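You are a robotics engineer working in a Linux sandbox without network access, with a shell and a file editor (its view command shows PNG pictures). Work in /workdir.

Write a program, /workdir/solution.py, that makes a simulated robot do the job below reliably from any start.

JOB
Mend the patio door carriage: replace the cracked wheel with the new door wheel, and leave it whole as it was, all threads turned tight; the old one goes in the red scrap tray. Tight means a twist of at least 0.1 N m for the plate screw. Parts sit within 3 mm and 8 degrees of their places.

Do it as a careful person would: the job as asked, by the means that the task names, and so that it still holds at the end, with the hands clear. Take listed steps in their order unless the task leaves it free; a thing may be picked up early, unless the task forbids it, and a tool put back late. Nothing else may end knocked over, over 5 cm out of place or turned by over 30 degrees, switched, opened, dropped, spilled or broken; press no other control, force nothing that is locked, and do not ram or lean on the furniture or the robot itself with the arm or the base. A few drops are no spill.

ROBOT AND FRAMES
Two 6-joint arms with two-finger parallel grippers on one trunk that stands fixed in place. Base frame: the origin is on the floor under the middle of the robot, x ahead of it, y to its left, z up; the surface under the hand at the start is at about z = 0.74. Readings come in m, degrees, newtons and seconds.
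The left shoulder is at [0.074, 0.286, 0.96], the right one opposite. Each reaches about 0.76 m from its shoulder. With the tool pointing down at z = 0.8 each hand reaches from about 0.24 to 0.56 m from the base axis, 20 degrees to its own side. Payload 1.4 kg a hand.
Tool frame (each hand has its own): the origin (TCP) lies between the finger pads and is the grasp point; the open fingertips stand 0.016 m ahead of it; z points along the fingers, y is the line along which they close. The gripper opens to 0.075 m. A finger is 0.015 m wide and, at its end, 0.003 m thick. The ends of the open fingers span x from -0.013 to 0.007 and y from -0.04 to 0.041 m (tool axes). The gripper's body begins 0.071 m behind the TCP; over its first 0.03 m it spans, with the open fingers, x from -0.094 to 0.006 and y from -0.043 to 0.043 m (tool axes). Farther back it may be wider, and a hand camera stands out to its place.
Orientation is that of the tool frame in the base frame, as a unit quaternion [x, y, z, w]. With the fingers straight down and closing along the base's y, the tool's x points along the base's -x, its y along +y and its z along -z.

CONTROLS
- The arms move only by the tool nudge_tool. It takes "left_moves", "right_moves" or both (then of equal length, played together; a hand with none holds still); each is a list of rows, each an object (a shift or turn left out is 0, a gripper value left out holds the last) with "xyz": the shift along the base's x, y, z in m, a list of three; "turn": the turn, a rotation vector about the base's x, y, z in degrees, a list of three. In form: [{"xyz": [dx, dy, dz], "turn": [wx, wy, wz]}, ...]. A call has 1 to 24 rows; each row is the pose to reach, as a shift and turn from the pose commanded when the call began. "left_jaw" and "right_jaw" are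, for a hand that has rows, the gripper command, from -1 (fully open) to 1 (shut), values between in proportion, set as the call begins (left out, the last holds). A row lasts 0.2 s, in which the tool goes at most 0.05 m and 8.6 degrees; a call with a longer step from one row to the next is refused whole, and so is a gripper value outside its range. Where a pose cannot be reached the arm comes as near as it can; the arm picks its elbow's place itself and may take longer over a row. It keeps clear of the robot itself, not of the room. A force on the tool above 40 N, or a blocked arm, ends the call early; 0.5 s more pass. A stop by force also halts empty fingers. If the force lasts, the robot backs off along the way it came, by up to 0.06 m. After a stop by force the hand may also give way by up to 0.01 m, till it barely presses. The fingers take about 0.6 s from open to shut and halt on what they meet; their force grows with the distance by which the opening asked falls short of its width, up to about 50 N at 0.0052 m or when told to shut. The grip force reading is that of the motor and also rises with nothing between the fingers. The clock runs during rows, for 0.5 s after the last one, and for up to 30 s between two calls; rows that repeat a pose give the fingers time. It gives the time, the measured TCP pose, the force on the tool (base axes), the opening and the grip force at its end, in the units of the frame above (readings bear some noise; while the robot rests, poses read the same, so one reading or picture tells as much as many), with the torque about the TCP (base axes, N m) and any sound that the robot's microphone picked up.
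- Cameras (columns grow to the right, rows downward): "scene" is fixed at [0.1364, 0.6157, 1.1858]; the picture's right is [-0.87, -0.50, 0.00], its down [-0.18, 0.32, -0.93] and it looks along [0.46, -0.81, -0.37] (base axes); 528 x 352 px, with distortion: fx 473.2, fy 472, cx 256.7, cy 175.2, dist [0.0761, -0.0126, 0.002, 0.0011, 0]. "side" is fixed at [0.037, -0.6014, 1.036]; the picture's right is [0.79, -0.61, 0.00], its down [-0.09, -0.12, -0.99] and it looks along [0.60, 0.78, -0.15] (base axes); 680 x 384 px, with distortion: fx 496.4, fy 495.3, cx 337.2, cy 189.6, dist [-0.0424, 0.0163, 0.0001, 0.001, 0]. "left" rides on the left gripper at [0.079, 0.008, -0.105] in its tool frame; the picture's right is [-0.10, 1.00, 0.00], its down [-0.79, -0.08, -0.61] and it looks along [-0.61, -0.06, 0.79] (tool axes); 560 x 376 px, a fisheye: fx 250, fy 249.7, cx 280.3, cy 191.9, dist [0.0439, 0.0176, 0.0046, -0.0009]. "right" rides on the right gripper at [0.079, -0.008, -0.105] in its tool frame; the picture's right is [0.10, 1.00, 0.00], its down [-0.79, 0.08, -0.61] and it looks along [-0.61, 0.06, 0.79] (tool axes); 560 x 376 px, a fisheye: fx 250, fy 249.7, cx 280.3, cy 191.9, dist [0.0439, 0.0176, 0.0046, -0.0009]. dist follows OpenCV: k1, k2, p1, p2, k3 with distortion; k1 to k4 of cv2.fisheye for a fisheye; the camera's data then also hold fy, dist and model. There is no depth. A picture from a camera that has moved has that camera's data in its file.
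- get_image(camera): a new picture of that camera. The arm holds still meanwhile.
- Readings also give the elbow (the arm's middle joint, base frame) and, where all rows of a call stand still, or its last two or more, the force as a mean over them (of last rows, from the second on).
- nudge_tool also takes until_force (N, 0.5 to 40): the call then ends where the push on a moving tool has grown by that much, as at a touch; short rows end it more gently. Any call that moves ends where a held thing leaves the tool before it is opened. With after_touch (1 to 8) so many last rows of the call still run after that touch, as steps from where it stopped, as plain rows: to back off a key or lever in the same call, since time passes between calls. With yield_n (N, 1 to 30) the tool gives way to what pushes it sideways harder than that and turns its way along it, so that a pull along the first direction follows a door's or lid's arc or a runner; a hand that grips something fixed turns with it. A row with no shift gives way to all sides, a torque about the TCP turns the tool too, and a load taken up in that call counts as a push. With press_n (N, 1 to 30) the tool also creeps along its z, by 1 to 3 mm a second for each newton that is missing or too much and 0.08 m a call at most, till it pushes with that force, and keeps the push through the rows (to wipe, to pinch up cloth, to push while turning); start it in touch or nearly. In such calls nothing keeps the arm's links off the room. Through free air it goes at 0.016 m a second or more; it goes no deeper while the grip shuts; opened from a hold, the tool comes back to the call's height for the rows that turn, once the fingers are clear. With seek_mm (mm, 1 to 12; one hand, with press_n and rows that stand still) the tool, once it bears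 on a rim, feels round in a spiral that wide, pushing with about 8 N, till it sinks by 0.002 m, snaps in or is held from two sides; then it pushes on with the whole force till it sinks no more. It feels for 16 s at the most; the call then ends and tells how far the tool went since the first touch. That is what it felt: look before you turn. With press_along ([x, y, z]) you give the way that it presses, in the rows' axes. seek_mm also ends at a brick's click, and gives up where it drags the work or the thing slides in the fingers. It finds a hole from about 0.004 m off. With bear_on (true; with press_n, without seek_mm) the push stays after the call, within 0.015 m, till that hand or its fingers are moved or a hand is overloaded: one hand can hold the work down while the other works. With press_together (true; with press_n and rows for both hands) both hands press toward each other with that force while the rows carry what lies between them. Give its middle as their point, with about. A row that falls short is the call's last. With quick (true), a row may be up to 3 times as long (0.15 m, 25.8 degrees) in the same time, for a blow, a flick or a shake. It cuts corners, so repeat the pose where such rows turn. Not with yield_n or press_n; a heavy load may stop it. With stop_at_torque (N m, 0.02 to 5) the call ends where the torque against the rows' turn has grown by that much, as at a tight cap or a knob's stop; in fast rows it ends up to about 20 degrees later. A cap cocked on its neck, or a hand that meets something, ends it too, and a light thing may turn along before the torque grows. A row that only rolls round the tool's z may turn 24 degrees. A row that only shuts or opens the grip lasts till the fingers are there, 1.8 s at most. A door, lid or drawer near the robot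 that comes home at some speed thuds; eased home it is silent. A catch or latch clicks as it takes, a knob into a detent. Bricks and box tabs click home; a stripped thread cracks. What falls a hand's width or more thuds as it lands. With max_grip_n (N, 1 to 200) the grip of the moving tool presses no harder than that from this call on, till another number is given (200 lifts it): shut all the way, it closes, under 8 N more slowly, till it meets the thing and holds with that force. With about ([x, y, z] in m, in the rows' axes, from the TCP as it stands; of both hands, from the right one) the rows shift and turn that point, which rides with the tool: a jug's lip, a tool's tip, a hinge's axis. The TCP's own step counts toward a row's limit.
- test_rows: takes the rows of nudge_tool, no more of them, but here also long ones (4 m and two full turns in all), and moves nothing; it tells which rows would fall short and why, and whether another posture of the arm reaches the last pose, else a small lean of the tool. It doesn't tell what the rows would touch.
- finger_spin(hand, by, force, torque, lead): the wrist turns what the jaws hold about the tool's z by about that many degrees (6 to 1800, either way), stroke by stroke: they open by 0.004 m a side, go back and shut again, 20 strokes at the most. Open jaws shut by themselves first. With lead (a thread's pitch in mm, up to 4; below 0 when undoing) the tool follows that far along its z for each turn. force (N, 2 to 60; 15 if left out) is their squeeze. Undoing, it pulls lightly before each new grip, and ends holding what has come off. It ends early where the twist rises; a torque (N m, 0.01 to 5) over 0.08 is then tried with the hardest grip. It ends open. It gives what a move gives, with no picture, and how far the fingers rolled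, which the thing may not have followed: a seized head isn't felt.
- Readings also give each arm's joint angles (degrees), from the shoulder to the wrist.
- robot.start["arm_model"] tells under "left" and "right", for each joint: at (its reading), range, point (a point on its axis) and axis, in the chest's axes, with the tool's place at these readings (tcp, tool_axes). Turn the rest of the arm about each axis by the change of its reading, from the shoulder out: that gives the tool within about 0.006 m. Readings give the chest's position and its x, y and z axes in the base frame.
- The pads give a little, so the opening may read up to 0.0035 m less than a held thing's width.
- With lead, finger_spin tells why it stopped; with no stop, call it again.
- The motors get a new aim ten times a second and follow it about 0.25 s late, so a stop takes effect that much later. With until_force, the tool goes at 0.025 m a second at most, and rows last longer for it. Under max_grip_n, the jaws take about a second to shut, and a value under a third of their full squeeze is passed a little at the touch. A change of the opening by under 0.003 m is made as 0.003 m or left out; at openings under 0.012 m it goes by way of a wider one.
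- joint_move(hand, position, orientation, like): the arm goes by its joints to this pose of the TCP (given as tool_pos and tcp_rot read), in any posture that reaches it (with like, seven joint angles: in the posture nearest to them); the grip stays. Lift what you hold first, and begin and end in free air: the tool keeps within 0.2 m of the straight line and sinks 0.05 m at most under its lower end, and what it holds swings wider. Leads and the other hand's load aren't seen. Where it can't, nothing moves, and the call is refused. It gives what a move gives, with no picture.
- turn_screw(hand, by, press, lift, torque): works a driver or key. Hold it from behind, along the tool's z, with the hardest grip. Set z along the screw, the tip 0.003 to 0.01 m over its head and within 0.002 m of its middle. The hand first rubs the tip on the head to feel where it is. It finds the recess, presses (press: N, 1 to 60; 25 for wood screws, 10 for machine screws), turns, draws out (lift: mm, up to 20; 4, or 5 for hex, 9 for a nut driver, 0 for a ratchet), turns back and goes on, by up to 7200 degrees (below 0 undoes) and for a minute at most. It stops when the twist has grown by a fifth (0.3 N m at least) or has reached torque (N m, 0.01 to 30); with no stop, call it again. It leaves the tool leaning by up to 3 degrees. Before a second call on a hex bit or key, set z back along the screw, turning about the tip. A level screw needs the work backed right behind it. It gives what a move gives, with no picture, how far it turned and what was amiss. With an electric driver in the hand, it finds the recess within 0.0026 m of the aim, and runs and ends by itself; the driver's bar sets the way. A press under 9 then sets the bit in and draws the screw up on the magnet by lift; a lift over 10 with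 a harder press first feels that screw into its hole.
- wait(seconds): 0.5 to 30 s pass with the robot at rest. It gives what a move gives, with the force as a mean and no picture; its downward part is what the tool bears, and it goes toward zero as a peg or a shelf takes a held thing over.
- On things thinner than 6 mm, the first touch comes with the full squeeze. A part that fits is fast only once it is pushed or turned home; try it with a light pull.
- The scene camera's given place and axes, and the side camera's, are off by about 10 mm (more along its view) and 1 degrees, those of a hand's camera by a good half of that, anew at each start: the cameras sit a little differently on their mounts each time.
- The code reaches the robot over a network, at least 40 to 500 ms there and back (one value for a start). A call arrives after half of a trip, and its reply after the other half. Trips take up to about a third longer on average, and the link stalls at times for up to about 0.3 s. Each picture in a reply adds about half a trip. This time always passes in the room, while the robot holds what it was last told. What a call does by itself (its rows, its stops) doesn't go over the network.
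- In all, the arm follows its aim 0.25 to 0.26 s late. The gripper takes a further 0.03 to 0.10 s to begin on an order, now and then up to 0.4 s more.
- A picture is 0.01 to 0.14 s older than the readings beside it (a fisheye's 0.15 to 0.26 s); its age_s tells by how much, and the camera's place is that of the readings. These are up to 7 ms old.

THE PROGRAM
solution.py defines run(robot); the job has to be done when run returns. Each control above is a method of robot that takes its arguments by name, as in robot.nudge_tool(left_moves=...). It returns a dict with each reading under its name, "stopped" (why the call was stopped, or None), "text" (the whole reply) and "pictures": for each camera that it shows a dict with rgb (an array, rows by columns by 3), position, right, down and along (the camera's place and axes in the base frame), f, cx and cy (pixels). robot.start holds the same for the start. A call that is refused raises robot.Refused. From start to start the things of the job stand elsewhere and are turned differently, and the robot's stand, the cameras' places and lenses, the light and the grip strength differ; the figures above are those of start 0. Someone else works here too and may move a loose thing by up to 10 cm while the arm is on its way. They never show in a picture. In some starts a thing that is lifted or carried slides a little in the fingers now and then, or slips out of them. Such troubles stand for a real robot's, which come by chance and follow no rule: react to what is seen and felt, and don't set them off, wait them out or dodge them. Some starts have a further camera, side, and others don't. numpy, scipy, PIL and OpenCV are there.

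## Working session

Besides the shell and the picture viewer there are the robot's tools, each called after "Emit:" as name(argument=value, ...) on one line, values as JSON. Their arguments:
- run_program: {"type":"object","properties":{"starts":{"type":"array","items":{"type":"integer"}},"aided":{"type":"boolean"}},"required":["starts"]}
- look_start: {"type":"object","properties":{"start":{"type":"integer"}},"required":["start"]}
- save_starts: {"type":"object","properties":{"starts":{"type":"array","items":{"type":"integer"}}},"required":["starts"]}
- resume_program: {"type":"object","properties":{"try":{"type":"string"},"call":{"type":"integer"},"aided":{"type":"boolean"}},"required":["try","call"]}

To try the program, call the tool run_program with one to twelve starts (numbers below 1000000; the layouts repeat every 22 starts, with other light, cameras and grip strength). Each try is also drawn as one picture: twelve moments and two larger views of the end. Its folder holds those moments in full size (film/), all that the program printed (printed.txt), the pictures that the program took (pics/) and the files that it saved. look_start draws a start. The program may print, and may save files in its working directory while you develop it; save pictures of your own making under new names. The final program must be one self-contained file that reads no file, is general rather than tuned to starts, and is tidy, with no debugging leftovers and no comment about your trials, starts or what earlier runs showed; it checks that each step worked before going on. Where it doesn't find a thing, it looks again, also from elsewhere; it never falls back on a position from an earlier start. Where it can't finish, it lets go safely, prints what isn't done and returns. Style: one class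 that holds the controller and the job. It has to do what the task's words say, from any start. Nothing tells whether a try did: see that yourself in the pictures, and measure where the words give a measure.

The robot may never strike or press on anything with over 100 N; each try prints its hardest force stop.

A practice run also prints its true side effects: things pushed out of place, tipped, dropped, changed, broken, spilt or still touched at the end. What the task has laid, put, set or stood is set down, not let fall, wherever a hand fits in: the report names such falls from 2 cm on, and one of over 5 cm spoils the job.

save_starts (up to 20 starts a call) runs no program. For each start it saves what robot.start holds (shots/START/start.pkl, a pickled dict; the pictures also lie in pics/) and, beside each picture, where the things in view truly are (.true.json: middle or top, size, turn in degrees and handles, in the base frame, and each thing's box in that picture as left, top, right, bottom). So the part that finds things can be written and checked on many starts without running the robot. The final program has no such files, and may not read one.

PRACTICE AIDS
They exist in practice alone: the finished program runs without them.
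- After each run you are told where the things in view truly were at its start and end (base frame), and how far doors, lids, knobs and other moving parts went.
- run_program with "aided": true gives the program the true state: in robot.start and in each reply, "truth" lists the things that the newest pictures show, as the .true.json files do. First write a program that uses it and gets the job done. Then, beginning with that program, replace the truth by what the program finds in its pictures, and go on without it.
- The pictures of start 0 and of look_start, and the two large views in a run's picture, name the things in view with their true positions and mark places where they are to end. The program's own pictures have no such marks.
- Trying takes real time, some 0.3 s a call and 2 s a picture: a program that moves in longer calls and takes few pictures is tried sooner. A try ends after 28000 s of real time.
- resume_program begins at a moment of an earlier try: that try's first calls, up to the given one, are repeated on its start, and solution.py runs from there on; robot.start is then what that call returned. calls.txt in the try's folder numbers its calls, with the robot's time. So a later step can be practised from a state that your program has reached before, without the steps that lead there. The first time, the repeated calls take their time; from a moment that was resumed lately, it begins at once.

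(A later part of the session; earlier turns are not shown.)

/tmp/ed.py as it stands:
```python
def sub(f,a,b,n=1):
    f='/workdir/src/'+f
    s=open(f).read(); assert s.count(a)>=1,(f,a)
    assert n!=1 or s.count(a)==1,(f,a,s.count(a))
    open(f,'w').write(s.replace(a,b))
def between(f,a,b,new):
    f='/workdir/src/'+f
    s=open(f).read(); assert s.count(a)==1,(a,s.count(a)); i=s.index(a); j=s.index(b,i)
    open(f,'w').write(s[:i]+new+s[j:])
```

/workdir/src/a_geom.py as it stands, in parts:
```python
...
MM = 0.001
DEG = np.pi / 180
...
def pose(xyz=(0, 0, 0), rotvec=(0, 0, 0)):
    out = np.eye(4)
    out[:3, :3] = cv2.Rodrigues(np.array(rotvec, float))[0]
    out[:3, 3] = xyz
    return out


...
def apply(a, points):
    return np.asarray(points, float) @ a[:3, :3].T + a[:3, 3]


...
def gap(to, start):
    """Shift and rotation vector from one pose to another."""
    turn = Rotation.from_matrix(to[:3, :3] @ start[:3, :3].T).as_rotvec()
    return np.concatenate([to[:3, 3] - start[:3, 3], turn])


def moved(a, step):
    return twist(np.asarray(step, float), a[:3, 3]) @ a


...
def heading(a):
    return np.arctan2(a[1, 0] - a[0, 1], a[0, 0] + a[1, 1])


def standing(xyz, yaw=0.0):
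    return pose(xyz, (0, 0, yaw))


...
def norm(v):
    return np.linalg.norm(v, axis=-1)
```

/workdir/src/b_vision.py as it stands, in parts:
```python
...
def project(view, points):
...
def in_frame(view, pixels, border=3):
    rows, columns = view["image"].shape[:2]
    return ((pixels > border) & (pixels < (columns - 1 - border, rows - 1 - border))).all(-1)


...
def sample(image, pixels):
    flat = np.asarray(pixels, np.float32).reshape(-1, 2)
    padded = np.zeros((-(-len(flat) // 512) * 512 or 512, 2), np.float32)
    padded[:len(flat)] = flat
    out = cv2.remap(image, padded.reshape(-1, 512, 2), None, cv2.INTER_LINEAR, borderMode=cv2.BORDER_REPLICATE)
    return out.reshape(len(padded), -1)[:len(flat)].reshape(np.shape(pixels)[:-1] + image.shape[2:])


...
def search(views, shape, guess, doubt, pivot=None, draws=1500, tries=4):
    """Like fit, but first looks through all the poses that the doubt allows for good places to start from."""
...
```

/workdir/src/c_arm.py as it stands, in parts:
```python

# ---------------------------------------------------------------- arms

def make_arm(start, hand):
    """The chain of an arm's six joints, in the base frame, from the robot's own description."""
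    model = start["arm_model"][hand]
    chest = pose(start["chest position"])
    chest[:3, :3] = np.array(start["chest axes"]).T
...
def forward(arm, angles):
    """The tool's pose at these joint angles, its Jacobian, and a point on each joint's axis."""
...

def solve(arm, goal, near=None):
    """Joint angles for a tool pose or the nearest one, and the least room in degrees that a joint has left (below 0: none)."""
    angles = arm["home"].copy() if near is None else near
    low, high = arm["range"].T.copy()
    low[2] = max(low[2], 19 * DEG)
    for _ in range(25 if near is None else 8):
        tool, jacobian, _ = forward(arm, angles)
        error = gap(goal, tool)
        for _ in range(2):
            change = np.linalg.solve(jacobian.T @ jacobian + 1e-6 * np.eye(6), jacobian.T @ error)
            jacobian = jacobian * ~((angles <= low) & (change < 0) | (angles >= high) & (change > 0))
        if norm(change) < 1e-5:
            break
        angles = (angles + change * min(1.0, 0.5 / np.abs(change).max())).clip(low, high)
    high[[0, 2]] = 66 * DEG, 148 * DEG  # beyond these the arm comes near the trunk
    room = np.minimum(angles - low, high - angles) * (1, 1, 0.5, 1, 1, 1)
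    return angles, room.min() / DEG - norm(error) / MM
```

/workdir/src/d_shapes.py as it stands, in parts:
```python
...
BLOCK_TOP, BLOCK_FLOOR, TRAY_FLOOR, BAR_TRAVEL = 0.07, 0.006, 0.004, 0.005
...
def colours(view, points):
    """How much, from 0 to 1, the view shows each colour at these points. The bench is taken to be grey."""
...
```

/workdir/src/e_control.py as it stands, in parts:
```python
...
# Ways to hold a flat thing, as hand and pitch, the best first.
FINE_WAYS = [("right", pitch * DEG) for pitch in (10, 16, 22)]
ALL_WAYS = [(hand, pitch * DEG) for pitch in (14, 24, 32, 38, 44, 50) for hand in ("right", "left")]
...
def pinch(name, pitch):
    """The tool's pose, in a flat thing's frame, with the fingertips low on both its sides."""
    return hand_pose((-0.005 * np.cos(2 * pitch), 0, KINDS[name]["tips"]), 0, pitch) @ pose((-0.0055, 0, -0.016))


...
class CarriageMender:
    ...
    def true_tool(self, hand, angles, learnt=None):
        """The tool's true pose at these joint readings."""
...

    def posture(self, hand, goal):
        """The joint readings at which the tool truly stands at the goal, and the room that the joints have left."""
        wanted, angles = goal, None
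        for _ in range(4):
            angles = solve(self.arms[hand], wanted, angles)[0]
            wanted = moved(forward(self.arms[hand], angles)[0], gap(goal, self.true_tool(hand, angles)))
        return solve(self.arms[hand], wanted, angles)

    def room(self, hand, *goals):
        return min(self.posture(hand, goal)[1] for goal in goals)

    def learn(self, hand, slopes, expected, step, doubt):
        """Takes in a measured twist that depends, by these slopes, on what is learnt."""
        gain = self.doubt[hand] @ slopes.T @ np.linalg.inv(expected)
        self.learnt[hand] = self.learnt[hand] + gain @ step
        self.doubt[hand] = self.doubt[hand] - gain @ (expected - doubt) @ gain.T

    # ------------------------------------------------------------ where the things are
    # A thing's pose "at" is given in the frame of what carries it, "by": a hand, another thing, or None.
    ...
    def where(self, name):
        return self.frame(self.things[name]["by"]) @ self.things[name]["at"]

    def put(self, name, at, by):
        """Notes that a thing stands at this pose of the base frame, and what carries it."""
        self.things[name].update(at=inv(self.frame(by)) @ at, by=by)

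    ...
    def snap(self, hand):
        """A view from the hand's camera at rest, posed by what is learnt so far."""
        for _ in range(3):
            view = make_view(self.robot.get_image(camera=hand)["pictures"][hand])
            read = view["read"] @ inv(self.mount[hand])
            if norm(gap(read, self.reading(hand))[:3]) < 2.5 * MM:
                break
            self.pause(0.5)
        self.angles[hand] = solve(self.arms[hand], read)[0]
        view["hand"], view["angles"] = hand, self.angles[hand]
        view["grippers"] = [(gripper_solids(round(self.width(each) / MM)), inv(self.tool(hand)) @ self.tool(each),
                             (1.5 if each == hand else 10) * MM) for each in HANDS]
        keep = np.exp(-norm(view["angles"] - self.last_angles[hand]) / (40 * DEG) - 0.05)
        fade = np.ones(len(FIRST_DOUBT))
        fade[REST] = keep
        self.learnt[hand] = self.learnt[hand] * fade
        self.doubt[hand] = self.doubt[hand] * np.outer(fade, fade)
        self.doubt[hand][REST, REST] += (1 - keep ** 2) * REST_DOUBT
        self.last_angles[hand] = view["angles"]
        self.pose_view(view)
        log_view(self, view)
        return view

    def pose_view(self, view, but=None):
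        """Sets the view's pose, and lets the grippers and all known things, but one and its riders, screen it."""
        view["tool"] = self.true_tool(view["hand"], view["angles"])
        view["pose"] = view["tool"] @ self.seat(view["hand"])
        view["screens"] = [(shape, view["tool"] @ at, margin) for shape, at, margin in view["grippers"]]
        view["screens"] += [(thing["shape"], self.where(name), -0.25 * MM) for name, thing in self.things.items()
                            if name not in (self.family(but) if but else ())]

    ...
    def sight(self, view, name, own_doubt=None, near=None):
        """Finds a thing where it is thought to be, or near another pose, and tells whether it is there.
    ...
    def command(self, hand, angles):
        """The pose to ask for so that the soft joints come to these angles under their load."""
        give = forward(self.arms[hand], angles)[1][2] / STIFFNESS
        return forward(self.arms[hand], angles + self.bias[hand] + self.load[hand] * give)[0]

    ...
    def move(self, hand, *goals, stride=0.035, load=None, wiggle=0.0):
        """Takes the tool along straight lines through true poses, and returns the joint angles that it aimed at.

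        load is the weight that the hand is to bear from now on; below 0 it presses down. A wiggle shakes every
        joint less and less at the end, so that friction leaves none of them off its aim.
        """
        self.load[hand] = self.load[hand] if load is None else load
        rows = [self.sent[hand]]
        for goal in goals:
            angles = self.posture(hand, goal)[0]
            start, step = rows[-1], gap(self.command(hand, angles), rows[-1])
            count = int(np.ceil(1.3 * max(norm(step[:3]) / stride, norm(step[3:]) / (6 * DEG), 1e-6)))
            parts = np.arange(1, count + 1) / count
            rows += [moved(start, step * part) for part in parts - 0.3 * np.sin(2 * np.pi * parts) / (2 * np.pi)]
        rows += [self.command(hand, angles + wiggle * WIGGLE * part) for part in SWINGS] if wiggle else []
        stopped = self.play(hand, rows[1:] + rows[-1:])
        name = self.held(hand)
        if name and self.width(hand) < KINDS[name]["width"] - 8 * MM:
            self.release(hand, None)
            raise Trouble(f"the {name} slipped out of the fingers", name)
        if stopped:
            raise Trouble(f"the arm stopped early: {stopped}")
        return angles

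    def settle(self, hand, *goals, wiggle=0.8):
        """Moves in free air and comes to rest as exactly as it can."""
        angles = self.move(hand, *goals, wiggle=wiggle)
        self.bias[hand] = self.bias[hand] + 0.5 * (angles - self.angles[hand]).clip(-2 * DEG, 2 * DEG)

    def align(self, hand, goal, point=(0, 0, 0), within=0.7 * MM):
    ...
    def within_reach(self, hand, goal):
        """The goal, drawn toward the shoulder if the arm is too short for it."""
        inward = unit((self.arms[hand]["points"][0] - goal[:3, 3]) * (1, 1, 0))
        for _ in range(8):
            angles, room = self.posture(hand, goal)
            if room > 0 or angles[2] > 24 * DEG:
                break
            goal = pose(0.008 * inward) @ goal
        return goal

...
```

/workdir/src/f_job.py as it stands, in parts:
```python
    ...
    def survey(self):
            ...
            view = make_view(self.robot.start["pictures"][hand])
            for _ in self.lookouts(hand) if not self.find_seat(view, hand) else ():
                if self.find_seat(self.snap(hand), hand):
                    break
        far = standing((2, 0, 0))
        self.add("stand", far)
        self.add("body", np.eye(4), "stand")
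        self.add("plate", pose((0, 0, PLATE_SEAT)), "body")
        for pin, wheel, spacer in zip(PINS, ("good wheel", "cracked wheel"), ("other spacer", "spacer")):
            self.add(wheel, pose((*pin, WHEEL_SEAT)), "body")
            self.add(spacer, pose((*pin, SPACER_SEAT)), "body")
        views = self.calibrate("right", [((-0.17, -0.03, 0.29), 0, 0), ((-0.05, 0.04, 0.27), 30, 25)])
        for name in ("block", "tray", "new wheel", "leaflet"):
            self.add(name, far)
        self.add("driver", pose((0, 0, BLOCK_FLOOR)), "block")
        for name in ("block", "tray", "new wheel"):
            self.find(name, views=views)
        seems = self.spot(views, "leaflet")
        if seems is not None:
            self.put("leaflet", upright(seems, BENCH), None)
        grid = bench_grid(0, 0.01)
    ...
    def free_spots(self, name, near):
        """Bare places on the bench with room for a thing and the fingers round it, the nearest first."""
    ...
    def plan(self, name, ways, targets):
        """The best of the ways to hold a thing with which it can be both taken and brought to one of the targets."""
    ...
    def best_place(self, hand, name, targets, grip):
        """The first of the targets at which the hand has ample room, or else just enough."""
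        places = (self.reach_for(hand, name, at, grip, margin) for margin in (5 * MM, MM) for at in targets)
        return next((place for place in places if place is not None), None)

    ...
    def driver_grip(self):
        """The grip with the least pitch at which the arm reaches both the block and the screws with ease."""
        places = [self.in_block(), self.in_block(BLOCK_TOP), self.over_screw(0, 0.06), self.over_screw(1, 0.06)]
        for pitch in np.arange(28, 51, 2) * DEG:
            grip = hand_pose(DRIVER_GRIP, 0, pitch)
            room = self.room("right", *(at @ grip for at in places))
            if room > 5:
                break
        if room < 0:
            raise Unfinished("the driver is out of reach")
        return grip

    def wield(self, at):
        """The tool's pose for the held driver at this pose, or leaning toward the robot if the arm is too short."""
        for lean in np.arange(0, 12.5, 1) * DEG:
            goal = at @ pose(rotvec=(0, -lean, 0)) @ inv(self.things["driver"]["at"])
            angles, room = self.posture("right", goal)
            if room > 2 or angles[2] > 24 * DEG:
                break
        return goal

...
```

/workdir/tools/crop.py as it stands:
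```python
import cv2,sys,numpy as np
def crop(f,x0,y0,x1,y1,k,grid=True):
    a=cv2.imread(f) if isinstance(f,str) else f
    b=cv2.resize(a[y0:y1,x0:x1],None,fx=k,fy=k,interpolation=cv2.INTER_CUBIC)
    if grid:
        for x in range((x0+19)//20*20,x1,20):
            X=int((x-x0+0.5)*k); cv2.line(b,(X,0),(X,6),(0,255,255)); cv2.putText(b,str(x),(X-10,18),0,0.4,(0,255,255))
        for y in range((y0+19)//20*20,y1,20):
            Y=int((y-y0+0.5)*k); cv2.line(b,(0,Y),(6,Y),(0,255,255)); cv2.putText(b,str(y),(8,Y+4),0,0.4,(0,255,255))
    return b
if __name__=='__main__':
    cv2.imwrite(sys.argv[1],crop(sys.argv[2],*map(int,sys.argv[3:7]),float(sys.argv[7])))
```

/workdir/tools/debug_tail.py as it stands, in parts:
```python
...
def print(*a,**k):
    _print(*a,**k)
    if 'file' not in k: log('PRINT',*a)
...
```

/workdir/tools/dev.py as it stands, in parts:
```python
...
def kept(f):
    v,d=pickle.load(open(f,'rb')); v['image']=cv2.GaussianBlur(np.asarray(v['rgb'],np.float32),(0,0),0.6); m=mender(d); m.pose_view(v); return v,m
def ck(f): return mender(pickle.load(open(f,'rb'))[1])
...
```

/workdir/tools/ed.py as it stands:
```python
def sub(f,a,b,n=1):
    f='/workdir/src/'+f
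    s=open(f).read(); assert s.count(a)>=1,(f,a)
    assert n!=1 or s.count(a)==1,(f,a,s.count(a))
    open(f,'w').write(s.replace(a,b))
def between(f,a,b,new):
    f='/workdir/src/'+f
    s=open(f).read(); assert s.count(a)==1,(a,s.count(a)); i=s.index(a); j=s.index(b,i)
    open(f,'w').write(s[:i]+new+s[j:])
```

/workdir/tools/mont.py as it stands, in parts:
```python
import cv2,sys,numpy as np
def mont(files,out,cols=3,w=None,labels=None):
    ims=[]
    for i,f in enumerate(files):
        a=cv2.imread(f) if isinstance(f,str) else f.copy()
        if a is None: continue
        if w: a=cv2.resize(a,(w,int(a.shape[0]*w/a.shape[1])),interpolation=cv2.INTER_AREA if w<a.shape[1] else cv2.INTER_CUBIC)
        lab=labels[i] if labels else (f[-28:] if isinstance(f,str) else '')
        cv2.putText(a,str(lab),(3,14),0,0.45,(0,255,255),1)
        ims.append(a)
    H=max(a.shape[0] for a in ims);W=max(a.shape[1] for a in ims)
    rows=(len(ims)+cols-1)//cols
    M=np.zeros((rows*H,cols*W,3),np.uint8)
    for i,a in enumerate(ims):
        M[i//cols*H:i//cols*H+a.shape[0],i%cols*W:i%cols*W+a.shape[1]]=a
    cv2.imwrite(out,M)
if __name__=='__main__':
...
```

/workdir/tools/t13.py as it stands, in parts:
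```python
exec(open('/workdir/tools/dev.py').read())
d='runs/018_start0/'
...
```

```bash
cd /workdir && python3 - <<'EOP'
exec(open('/workdir/tools/ed.py').read())
s=open('src/c_arm.py').read()
i=s.index('def solve')
open('src/c_arm.py','w').write(s[:i]+'''def solve(arm, goal, near=None, least_bend=BENT - 8 * DEG):
    """Joint angles for a tool pose, or for the nearest one."""
    angles = arm["home"].copy() if near is None else near
    low, high = arm["range"].T.copy()
    low[2] = least_bend
    weights = np.array([1, 1, 1, 0.15, 0.15, 0.15])
    for _ in range(25 if near is None else 8):
        tool, jacobian, _ = forward(arm, angles)
        error, jacobian = gap(goal, tool) * weights, jacobian * weights[:, None]
        for _ in range(2):
            change = np.linalg.solve(jacobian.T @ jacobian + 1e-6 * np.eye(6), jacobian.T @ error)
            jacobian = jacobian * ~((angles <= low) & (change < 0) | (angles >= high) & (change > 0))
        if norm(change) < 1e-5:
            break
        angles = (angles + change * min(1.0, 0.5 / np.abs(change).max())).clip(low, high)
    return angles


def joint_room(arm, angles):
    """The least room in degrees that a joint has left. The arm keeps off the trunk and keeps its elbow bent."""
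    low, high = arm["range"].T.copy()
    low[2], high[0], high[2] = BENT, 66 * DEG, 148 * DEG
    return (np.minimum(angles - low, high - angles) * (1, 1, 0.5, 1, 1, 1)).min() / DEG
''')
sub('c_arm.py','''# ---------------------------------------------------------------- arms

''','''# ---------------------------------------------------------------- arms

BENT = 36 * DEG  # with a straighter elbow an arm is unsteady


''')
between('e_control.py','    def posture(self','    def learn(self','''    def posture(self, hand, goal):
        """The joint readings at which the tool truly stands at the goal, or as near as it can."""
        wanted, angles = goal, None
        for _ in range(5):
            angles = solve(self.arms[hand], wanted, angles)
            wanted = moved(forward(self.arms[hand], angles)[0], gap(goal, self.true_tool(hand, angles)))
        return angles

    def room(self, hand, *goals):
        """The least room that the joints have left at these poses, in degrees; below 0 if one is out of reach."""
        postures = [self.posture(hand, goal) for goal in goals]
        return min(joint_room(self.arms[hand], angles) - norm(gap(goal, self.true_tool(hand, angles))) / MM
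                   for goal, angles in zip(goals, postures))

    def too_far(self, hand, goal):
        return self.posture(hand, goal)[2] < BENT + 2 * DEG

''')
sub('e_control.py','solve(self.arms[hand], read)[0]','solve(self.arms[hand], read, self.angles[hand], 0)')
sub('e_control.py','angles = self.posture(hand, goal)[0]','angles = self.posture(hand, goal)')
sub('e_control.py','''        for _ in range(8):
            angles, room = self.posture(hand, goal)
            if room > 0 or angles[2] > 24 * DEG:
                break
''','''        for _ in range(12):
            if not self.too_far(hand, goal):
                break
''')
sub('e_control.py','''        self.bias[hand] = self.bias[hand] + 0.5 * (angles - self.angles[hand]).clip(-2 * DEG, 2 * DEG)
''','''        there = self.command(hand, self.angles[hand])
        if norm(gap(there, self.sent[hand])[:3]) > 0.014:
            self.sent[hand] = there
        else:
            self.bias[hand] = self.bias[hand] + 0.5 * (angles - self.angles[hand]).clip(-2 * DEG, 2 * DEG)
''')
sub('f_job.py','''            angles, room = self.posture("right", goal)
            if room > 2 or angles[2] > 24 * DEG:
                break
''','''            if not self.too_far("right", goal):
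                break
''')
sub('f_job.py','''        for pitch in np.arange(28, 51, 2) * DEG:''','''        for pitch in np.arange(28, 55, 2) * DEG:''')
sub('f_job.py','''            if room > 5:
                break
        if room < 0:''','''            if room > 4:
                break
        if room < -3:''')
sub('e_control.py','for pitch in (10, 16, 22)]','for pitch in (10, 16, 22, 28)]')
EOP
cat > /tmp/t.py <<'EOP'
exec(open('/workdir/tools/dev.py').read())
def log(*a): pass
for f in sorted(glob.glob('runs/028_*/ck_01.pkl')+glob.glob('runs/031_*/ck_01.pkl')):
    t0=time.time()
    m=ck(f)
    if abs(heading(m.where('block')))>90*DEG: m.things['block']['at']=m.things['block']['at']@standing((0,0,0),np.pi)
    g=m.driver_grip(); p=np.degrees(np.arccos(-g[2,2]))
    seat=m.where('cracked wheel')
    def pl(n,w,t):
        r=m.plan(n,w,t); return r and (r[0][0],round(r[1]/DEG))
    out=[]
    for n,near in (('plate',(-0.12,-0.02,0)),('spacer',(-0.1,0.13,0))):
        sp=m.free_spots(n,apply(m.where('stand'),near)); w=m.plan(n,FINE_WAYS,sp); out.append(w and round(w[1]/DEG))
        if w: m.put(n,m.best_place('right',n,sp,pinch(n,w[1])),None); out.append(m.where(n)[:2,3].round(2).tolist())
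    tr=[m.where("tray") @ pose((0, y, TRAY_FLOOR)) for y in (0, -0.015, 0.015)]
    a=pl('cracked wheel',ALL_WAYS,tr)
    if not a:
        sp=m.free_spots('cracked wheel',np.array([0.39,0.02])); a=[pl('cracked wheel',ALL_WAYS,sp)]; m.put('cracked wheel',sp[0],None); a.append(pl('cracked wheel',ALL_WAYS,tr))
    m.put('cracked wheel',tr[0],'tray')
    b=pl('new wheel',FINE_WAYS,[seat])
    if not b:
        sp=m.free_spots('new wheel',np.array([0.39,0.02])); b=[pl('new wheel',ALL_WAYS,sp)]; m.put('new wheel',sp[0],None); b.append(pl('new wheel',FINE_WAYS,[seat]))
    print(f[5:-10],'drv',round(p),out,'scrap',a,'new',b,round(time.time()-t0,1))
EOP
python3 /tmp/t.py
```

```text
028_start1 drv 28 [10, [0.38, -0.06], 10, [0.4, 0.1]] scrap ('l', 32) new ('r', 10) 0.5
028_start17 drv 44 [10, [0.38, -0.2], 10, [0.42, -0.04]] scrap ('r', 14) new ('r', 10) 0.4
028_start3 drv 42 [10, [0.36, -0.12], 10, [0.38, 0.04]] scrap ('l', 32) new [('r', 32), ('r', 10)] 0.8
028_start4 drv 28 [10, [0.42, -0.22], 10, [0.44, -0.06]] scrap ('r', 50) new [None, ('r', 10)] 1.7
028_start5 drv 32 [10, [0.36, -0.2], 16, [0.38, 0.08]] scrap ('l', 14) new ('r', 16) 0.5
028_start6 drv 32 [10, [0.36, -0.06], 16, [0.34, 0.1]] scrap ('l', 14) new [('l', 44), None] 0.9
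031_start10 drv 32 [10, [0.44, -0.2], 10, [0.46, -0.04]] scrap ('r', 32) new ('r', 28) 0.5
031_start11 drv 34 [10, [0.38, -0.1], 10, [0.4, 0.06]] scrap ('l', 44) new ('r', 22) 0.9
031_start12 drv 28 [10, [0.38, -0.12], 10, [0.38, 0.04]] scrap ('l', 24) new [('r', 44), ('r', 10)] 1.0
031_start13 drv 28 [10, [0.38, -0.16], 10, [0.38, 0.08]] scrap ('l', 32) new ('r', 10) 0.5
031_start14 drv 28 [10, [0.38, -0.28], 10, [0.4, 0.04]] scrap ('l', 32) new ('r', 10) 0.4
031_start15 drv 30 [10, [0.32, -0.06], 10, [0.4, 0.08]] scrap ('l', 24) new ('r', 10) 0.4
031_start16 drv 38 [16, [0.32, -0.14], 22, [0.4, 0.16]] scrap ('l', 32) new ('r', 22) 0.8
031_start18 drv 28 [10, [0.4, -0.1], 10, [0.4, 0.06]] scrap ('r', 38) new ('r', 10) 0.6
031_start20 drv 38 [16, [0.36, -0.02], 22, [0.38, 0.14]] scrap ('l', 32) new [('l', 14), ('r', 22)] 0.9
031_start21 drv 28 [10, [0.38, -0.1], 10, [0.38, 0.06]] scrap ('l', 24) new [('r', 44), ('r', 22)] 0.8
031_start7 drv 32 [10, [0.32, -0.2], 10, [0.34, -0.04]] scrap ('r', 24) new ('r', 16) 0.3
031_start9 drv 28 [10, [0.34, -0.26], 10, [0.34, -0.02]] scrap ('r', 14) new ('r', 10) 0.2
```

```bash
cd /workdir && for r in 028_start3 031_start20 028_start4; do echo $r; grep -v "^snap\|sight\|^body\|      T\|^refine" runs/$r/log.txt | grep -B4 -A0 "slipped" | cut -c1-190 ; done; grep -h "^refine" runs/031_*/log.txt runs/028_*/log.txt | python3 -c "
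import sys,re,numpy as np
for l in sys.stdin:
    s=np.array(eval(re.search(r'\[.*\]',l)[0]))
    if np.linalg.norm(s[:3])>4.5 or np.abs(s[3:]).max()>4.5: print(l.strip())
" | sort | head -50
```

```text
028_start3
>> at the plate [-0.3, -0.0, 0.2, 0.1, -0.1, 0.1]  
      play 326 right 7 [-0.0, 0.1, 1.2, 0.2, -0.1, -0.0] [0.1, 0.6, 1.8] 0.0517  {'max_grip_n': 40, 'right_jaw': 1.0} 
      play 327 right 8 [2.0, 2.5, 3.1, 0.4, -0.5, 0.1] [-0.3, -1.3, -0.4] 0.0235 stopped in row 8 (right hand): the held thing left the tool; the commanded pose is now the measured one  stop
      play 328 right 3 [0.1, 0.0, -0.8, 0.1, 0.1, -0.3] [0.5, 0.0, 0.0] 0.0653  {'max_grip_n': 200, 'right_jaw': -0.7333333333333334} 
PRINT Trying again: the plate slipped out of the fingers.
031_start20
>> lifted spacer [-0.2, 0.1, -2.7, -0.4, 0.4, 0.0]  spacer@[-106.7, 131.8, 23.4] 
travel right [0.475  0.0441 0.8254] lift 0 least 24
      play 288 right 23 [-81.4, 73.9, 1.3, 1.6, -1.3, 28.9] [-0.8, -1.1, -1.2] 0.0 stopped in row 4 (right hand): the held thing left the tool; the commanded pose is now the measured one  st
      play 289 right 3 [-0.3, 0.8, 1.3, 0.2, -0.1, -0.0] [-0.2, -0.7, -0.5] 0.0371  {'max_grip_n': 200, 'right_jaw': 0.013333333333333308} 
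PRINT Trying again: the spacer slipped out of the fingers.
028_start4
##### 2 undo the plate's screws
travel right [ 0.4791 -0.2974  0.9849] lift 0 least 62
      play 42 right 24 [-13.7, 87.3, 48.7, 8.9, -0.5, 6.7] [-1.8, 1.2, -1.1] 0.0 stopped in row 8 (right hand): the held thing left the tool; the commanded pose is now the measured one  hear
      play 43 right 3 [1.1, 0.3, -0.1, 0.2, 0.0, 0.1] [1.0, 0.2, -0.4] 0.0558  {'max_grip_n': 200, 'right_jaw': -0.4933333333333334} 
PRINT Trying again: the driver slipped out of the fingers.
refine cracked wheel 1 0.81 47 [3.9, -1.8, -1.4, -0.1, 0.1, 0.0] 5
refine driver 1 0.77 97 [0.8, -0.1, -5.5, 0.1, 0.5, -0.2] 5
refine driver 1 0.78 102 [-0.4, 0.0, -6.9, 0.0, -0.4, 0.3] 5
refine driver 1 0.82 109 [5.7, 2.2, -2.1, -0.8, 1.5, -0.3] 5
refine driver 1 0.86 116 [5.0, 2.5, -4.2, -0.7, 0.8, -0.1] 5
refine driver 2 0.54 193 [-1.3, -0.6, -6.0, -0.0, -0.3, -0.1] 3
refine driver 2 0.57 205 [-4.1, -1.0, -5.4, 0.3, -1.3, 0.1] 3
refine driver 2 0.58 201 [-5.3, -2.4, 2.2, 0.9, -1.3, 0.2] 3
refine driver 2 0.59 219 [-0.7, -0.2, -5.4, 0.1, -0.3, -0.1] 3
refine driver 2 0.67 235 [0.1, 0.0, -4.5, -0.0, -0.1, 0.4] 1
refine new wheel 1 0.72 41 [4.9, -6.5, -0.8, -0.5, -0.4, -0.0] 5
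refine spacer 1 0.32 10 [-4.8, 0.3, 8.4, -0.1, -5.4, 0.0] 5
```

```bash
cd /workdir && cat > /tmp/t.py <<'EOP'
exec(open('/workdir/tools/dev.py').read())
def log(*a): pass
def rgb(view,pts):
    colours(view,pts[:1])
    pts=pts[in_frame(view,project(view,pts))]
    if not len(pts): return None
    r,g,b=np.log((sample(view["image"], project(view, pts)) + 8) / (view["grey"] + 8)).T
    return np.r_[np.percentile(b-r,[20,50,80]),np.median(b-g),np.median(b)].round(2)
for d in sorted(glob.glob('runs/031_*')):
    fs=sorted(glob.glob(d+'/v_*.pkl'),key=lambda f:int(f.split('_')[-1][:-4]))
    m=ck(d+'/ck_01.pkl')
    for f in fs[1:3]:
        v,_=kept(f); m.pose_view(v); v['screens']=[]
        m.sight(v,'stand')
        a=rgb(v,apply(m.where('driver'),[(-0.021,y,z) for y in (-.008,0,.008) for z in np.linspace(.125,.21,6)]))
        b=rgb(v,apply(m.where('stand'),[(-0.038,y,0.007) for y in np.linspace(-.1,.1,20)]+[(-0.028,y,0.0137) for y in np.linspace(-.1,.1,20)]))
        print(d[5:],a,b)
EOP
python3 /tmp/t.py
```

```text
031_start10 [-0.2   0.12  1.3   0.14 -1.21] [0.54 0.66 0.74 0.37 0.19]
031_start10 None [0.58 0.66 0.75 0.37 0.25]
031_start11 [-0.17 -0.15 -0.12 -0.1  -1.02] [0.45 0.6  0.66 0.37 0.2 ]
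031_start11 [1.75 1.8  1.83 0.67 0.13] [0.56 0.66 0.73 0.39 0.09]
031_start12 [-0.12 -0.11  0.35 -0.06 -0.77] [0.54 0.66 0.72 0.37 0.22]
031_start12 [-0.12 -0.11  0.01 -0.07 -0.76] [0.55 0.66 0.74 0.37 0.22]
031_start13 [0.34 1.46 1.67 0.61 0.01] [0.63 0.77 0.87 0.42 0.26]
031_start13 [-0.03 -0.03  0.02 -0.02 -2.78] [0.7  0.76 0.94 0.41 0.23]
031_start14 [-0.11 -0.1  -0.09 -0.05 -0.86] [0.66 0.75 0.92 0.41 0.25]
031_start14 [-0.1  -0.09 -0.09 -0.05 -0.82] [0.66 0.74 0.9  0.41 0.29]
031_start15 [1.62 1.64 1.67 0.64 0.06] [0.55 0.66 0.74 0.38 0.27]
031_start15 None [0.62 0.65 0.78 0.38 0.2 ]
031_start16 [ 1.28  1.42  1.45  0.61 -0.02] [0.58 0.71 0.78 0.4  0.23]
031_start16 None [0.65 0.71 0.85 0.4  0.2 ]
031_start18 [-0.32 -0.23 -0.2  -0.13 -1.  ] [0.59 0.67 0.8  0.38 0.24]
031_start18 [1.71 1.72 1.76 0.64 0.19] [0.66 0.71 0.81 0.39 0.19]
031_start20 [-0.22 -0.19 -0.12 -0.09 -0.93] [0.68 0.79 0.9  0.42 0.34]
031_start20 [-0.12 -0.11 -0.09 -0.04 -0.91] [0.68 0.78 0.89 0.42 0.28]
031_start21 [1.85 1.89 1.97 0.63 0.29] [0.63 0.79 0.91 0.41 0.24]
031_start21 None [0.9  0.91 0.92 0.44 0.12]
031_start7 [-0.39 -0.36 -0.3  -0.18 -1.42] [0.61 0.72 0.84 0.4  0.29]
031_start7 [1.58 1.62 1.65 0.61 0.22] [0.68 0.74 0.87 0.4  0.25]
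031_start9 [0.96 1.44 1.48 0.62 0.12] [0.57 0.7  0.75 0.39 0.25]
031_start9 None [0.61 0.69 0.76 0.39 0.16]
```

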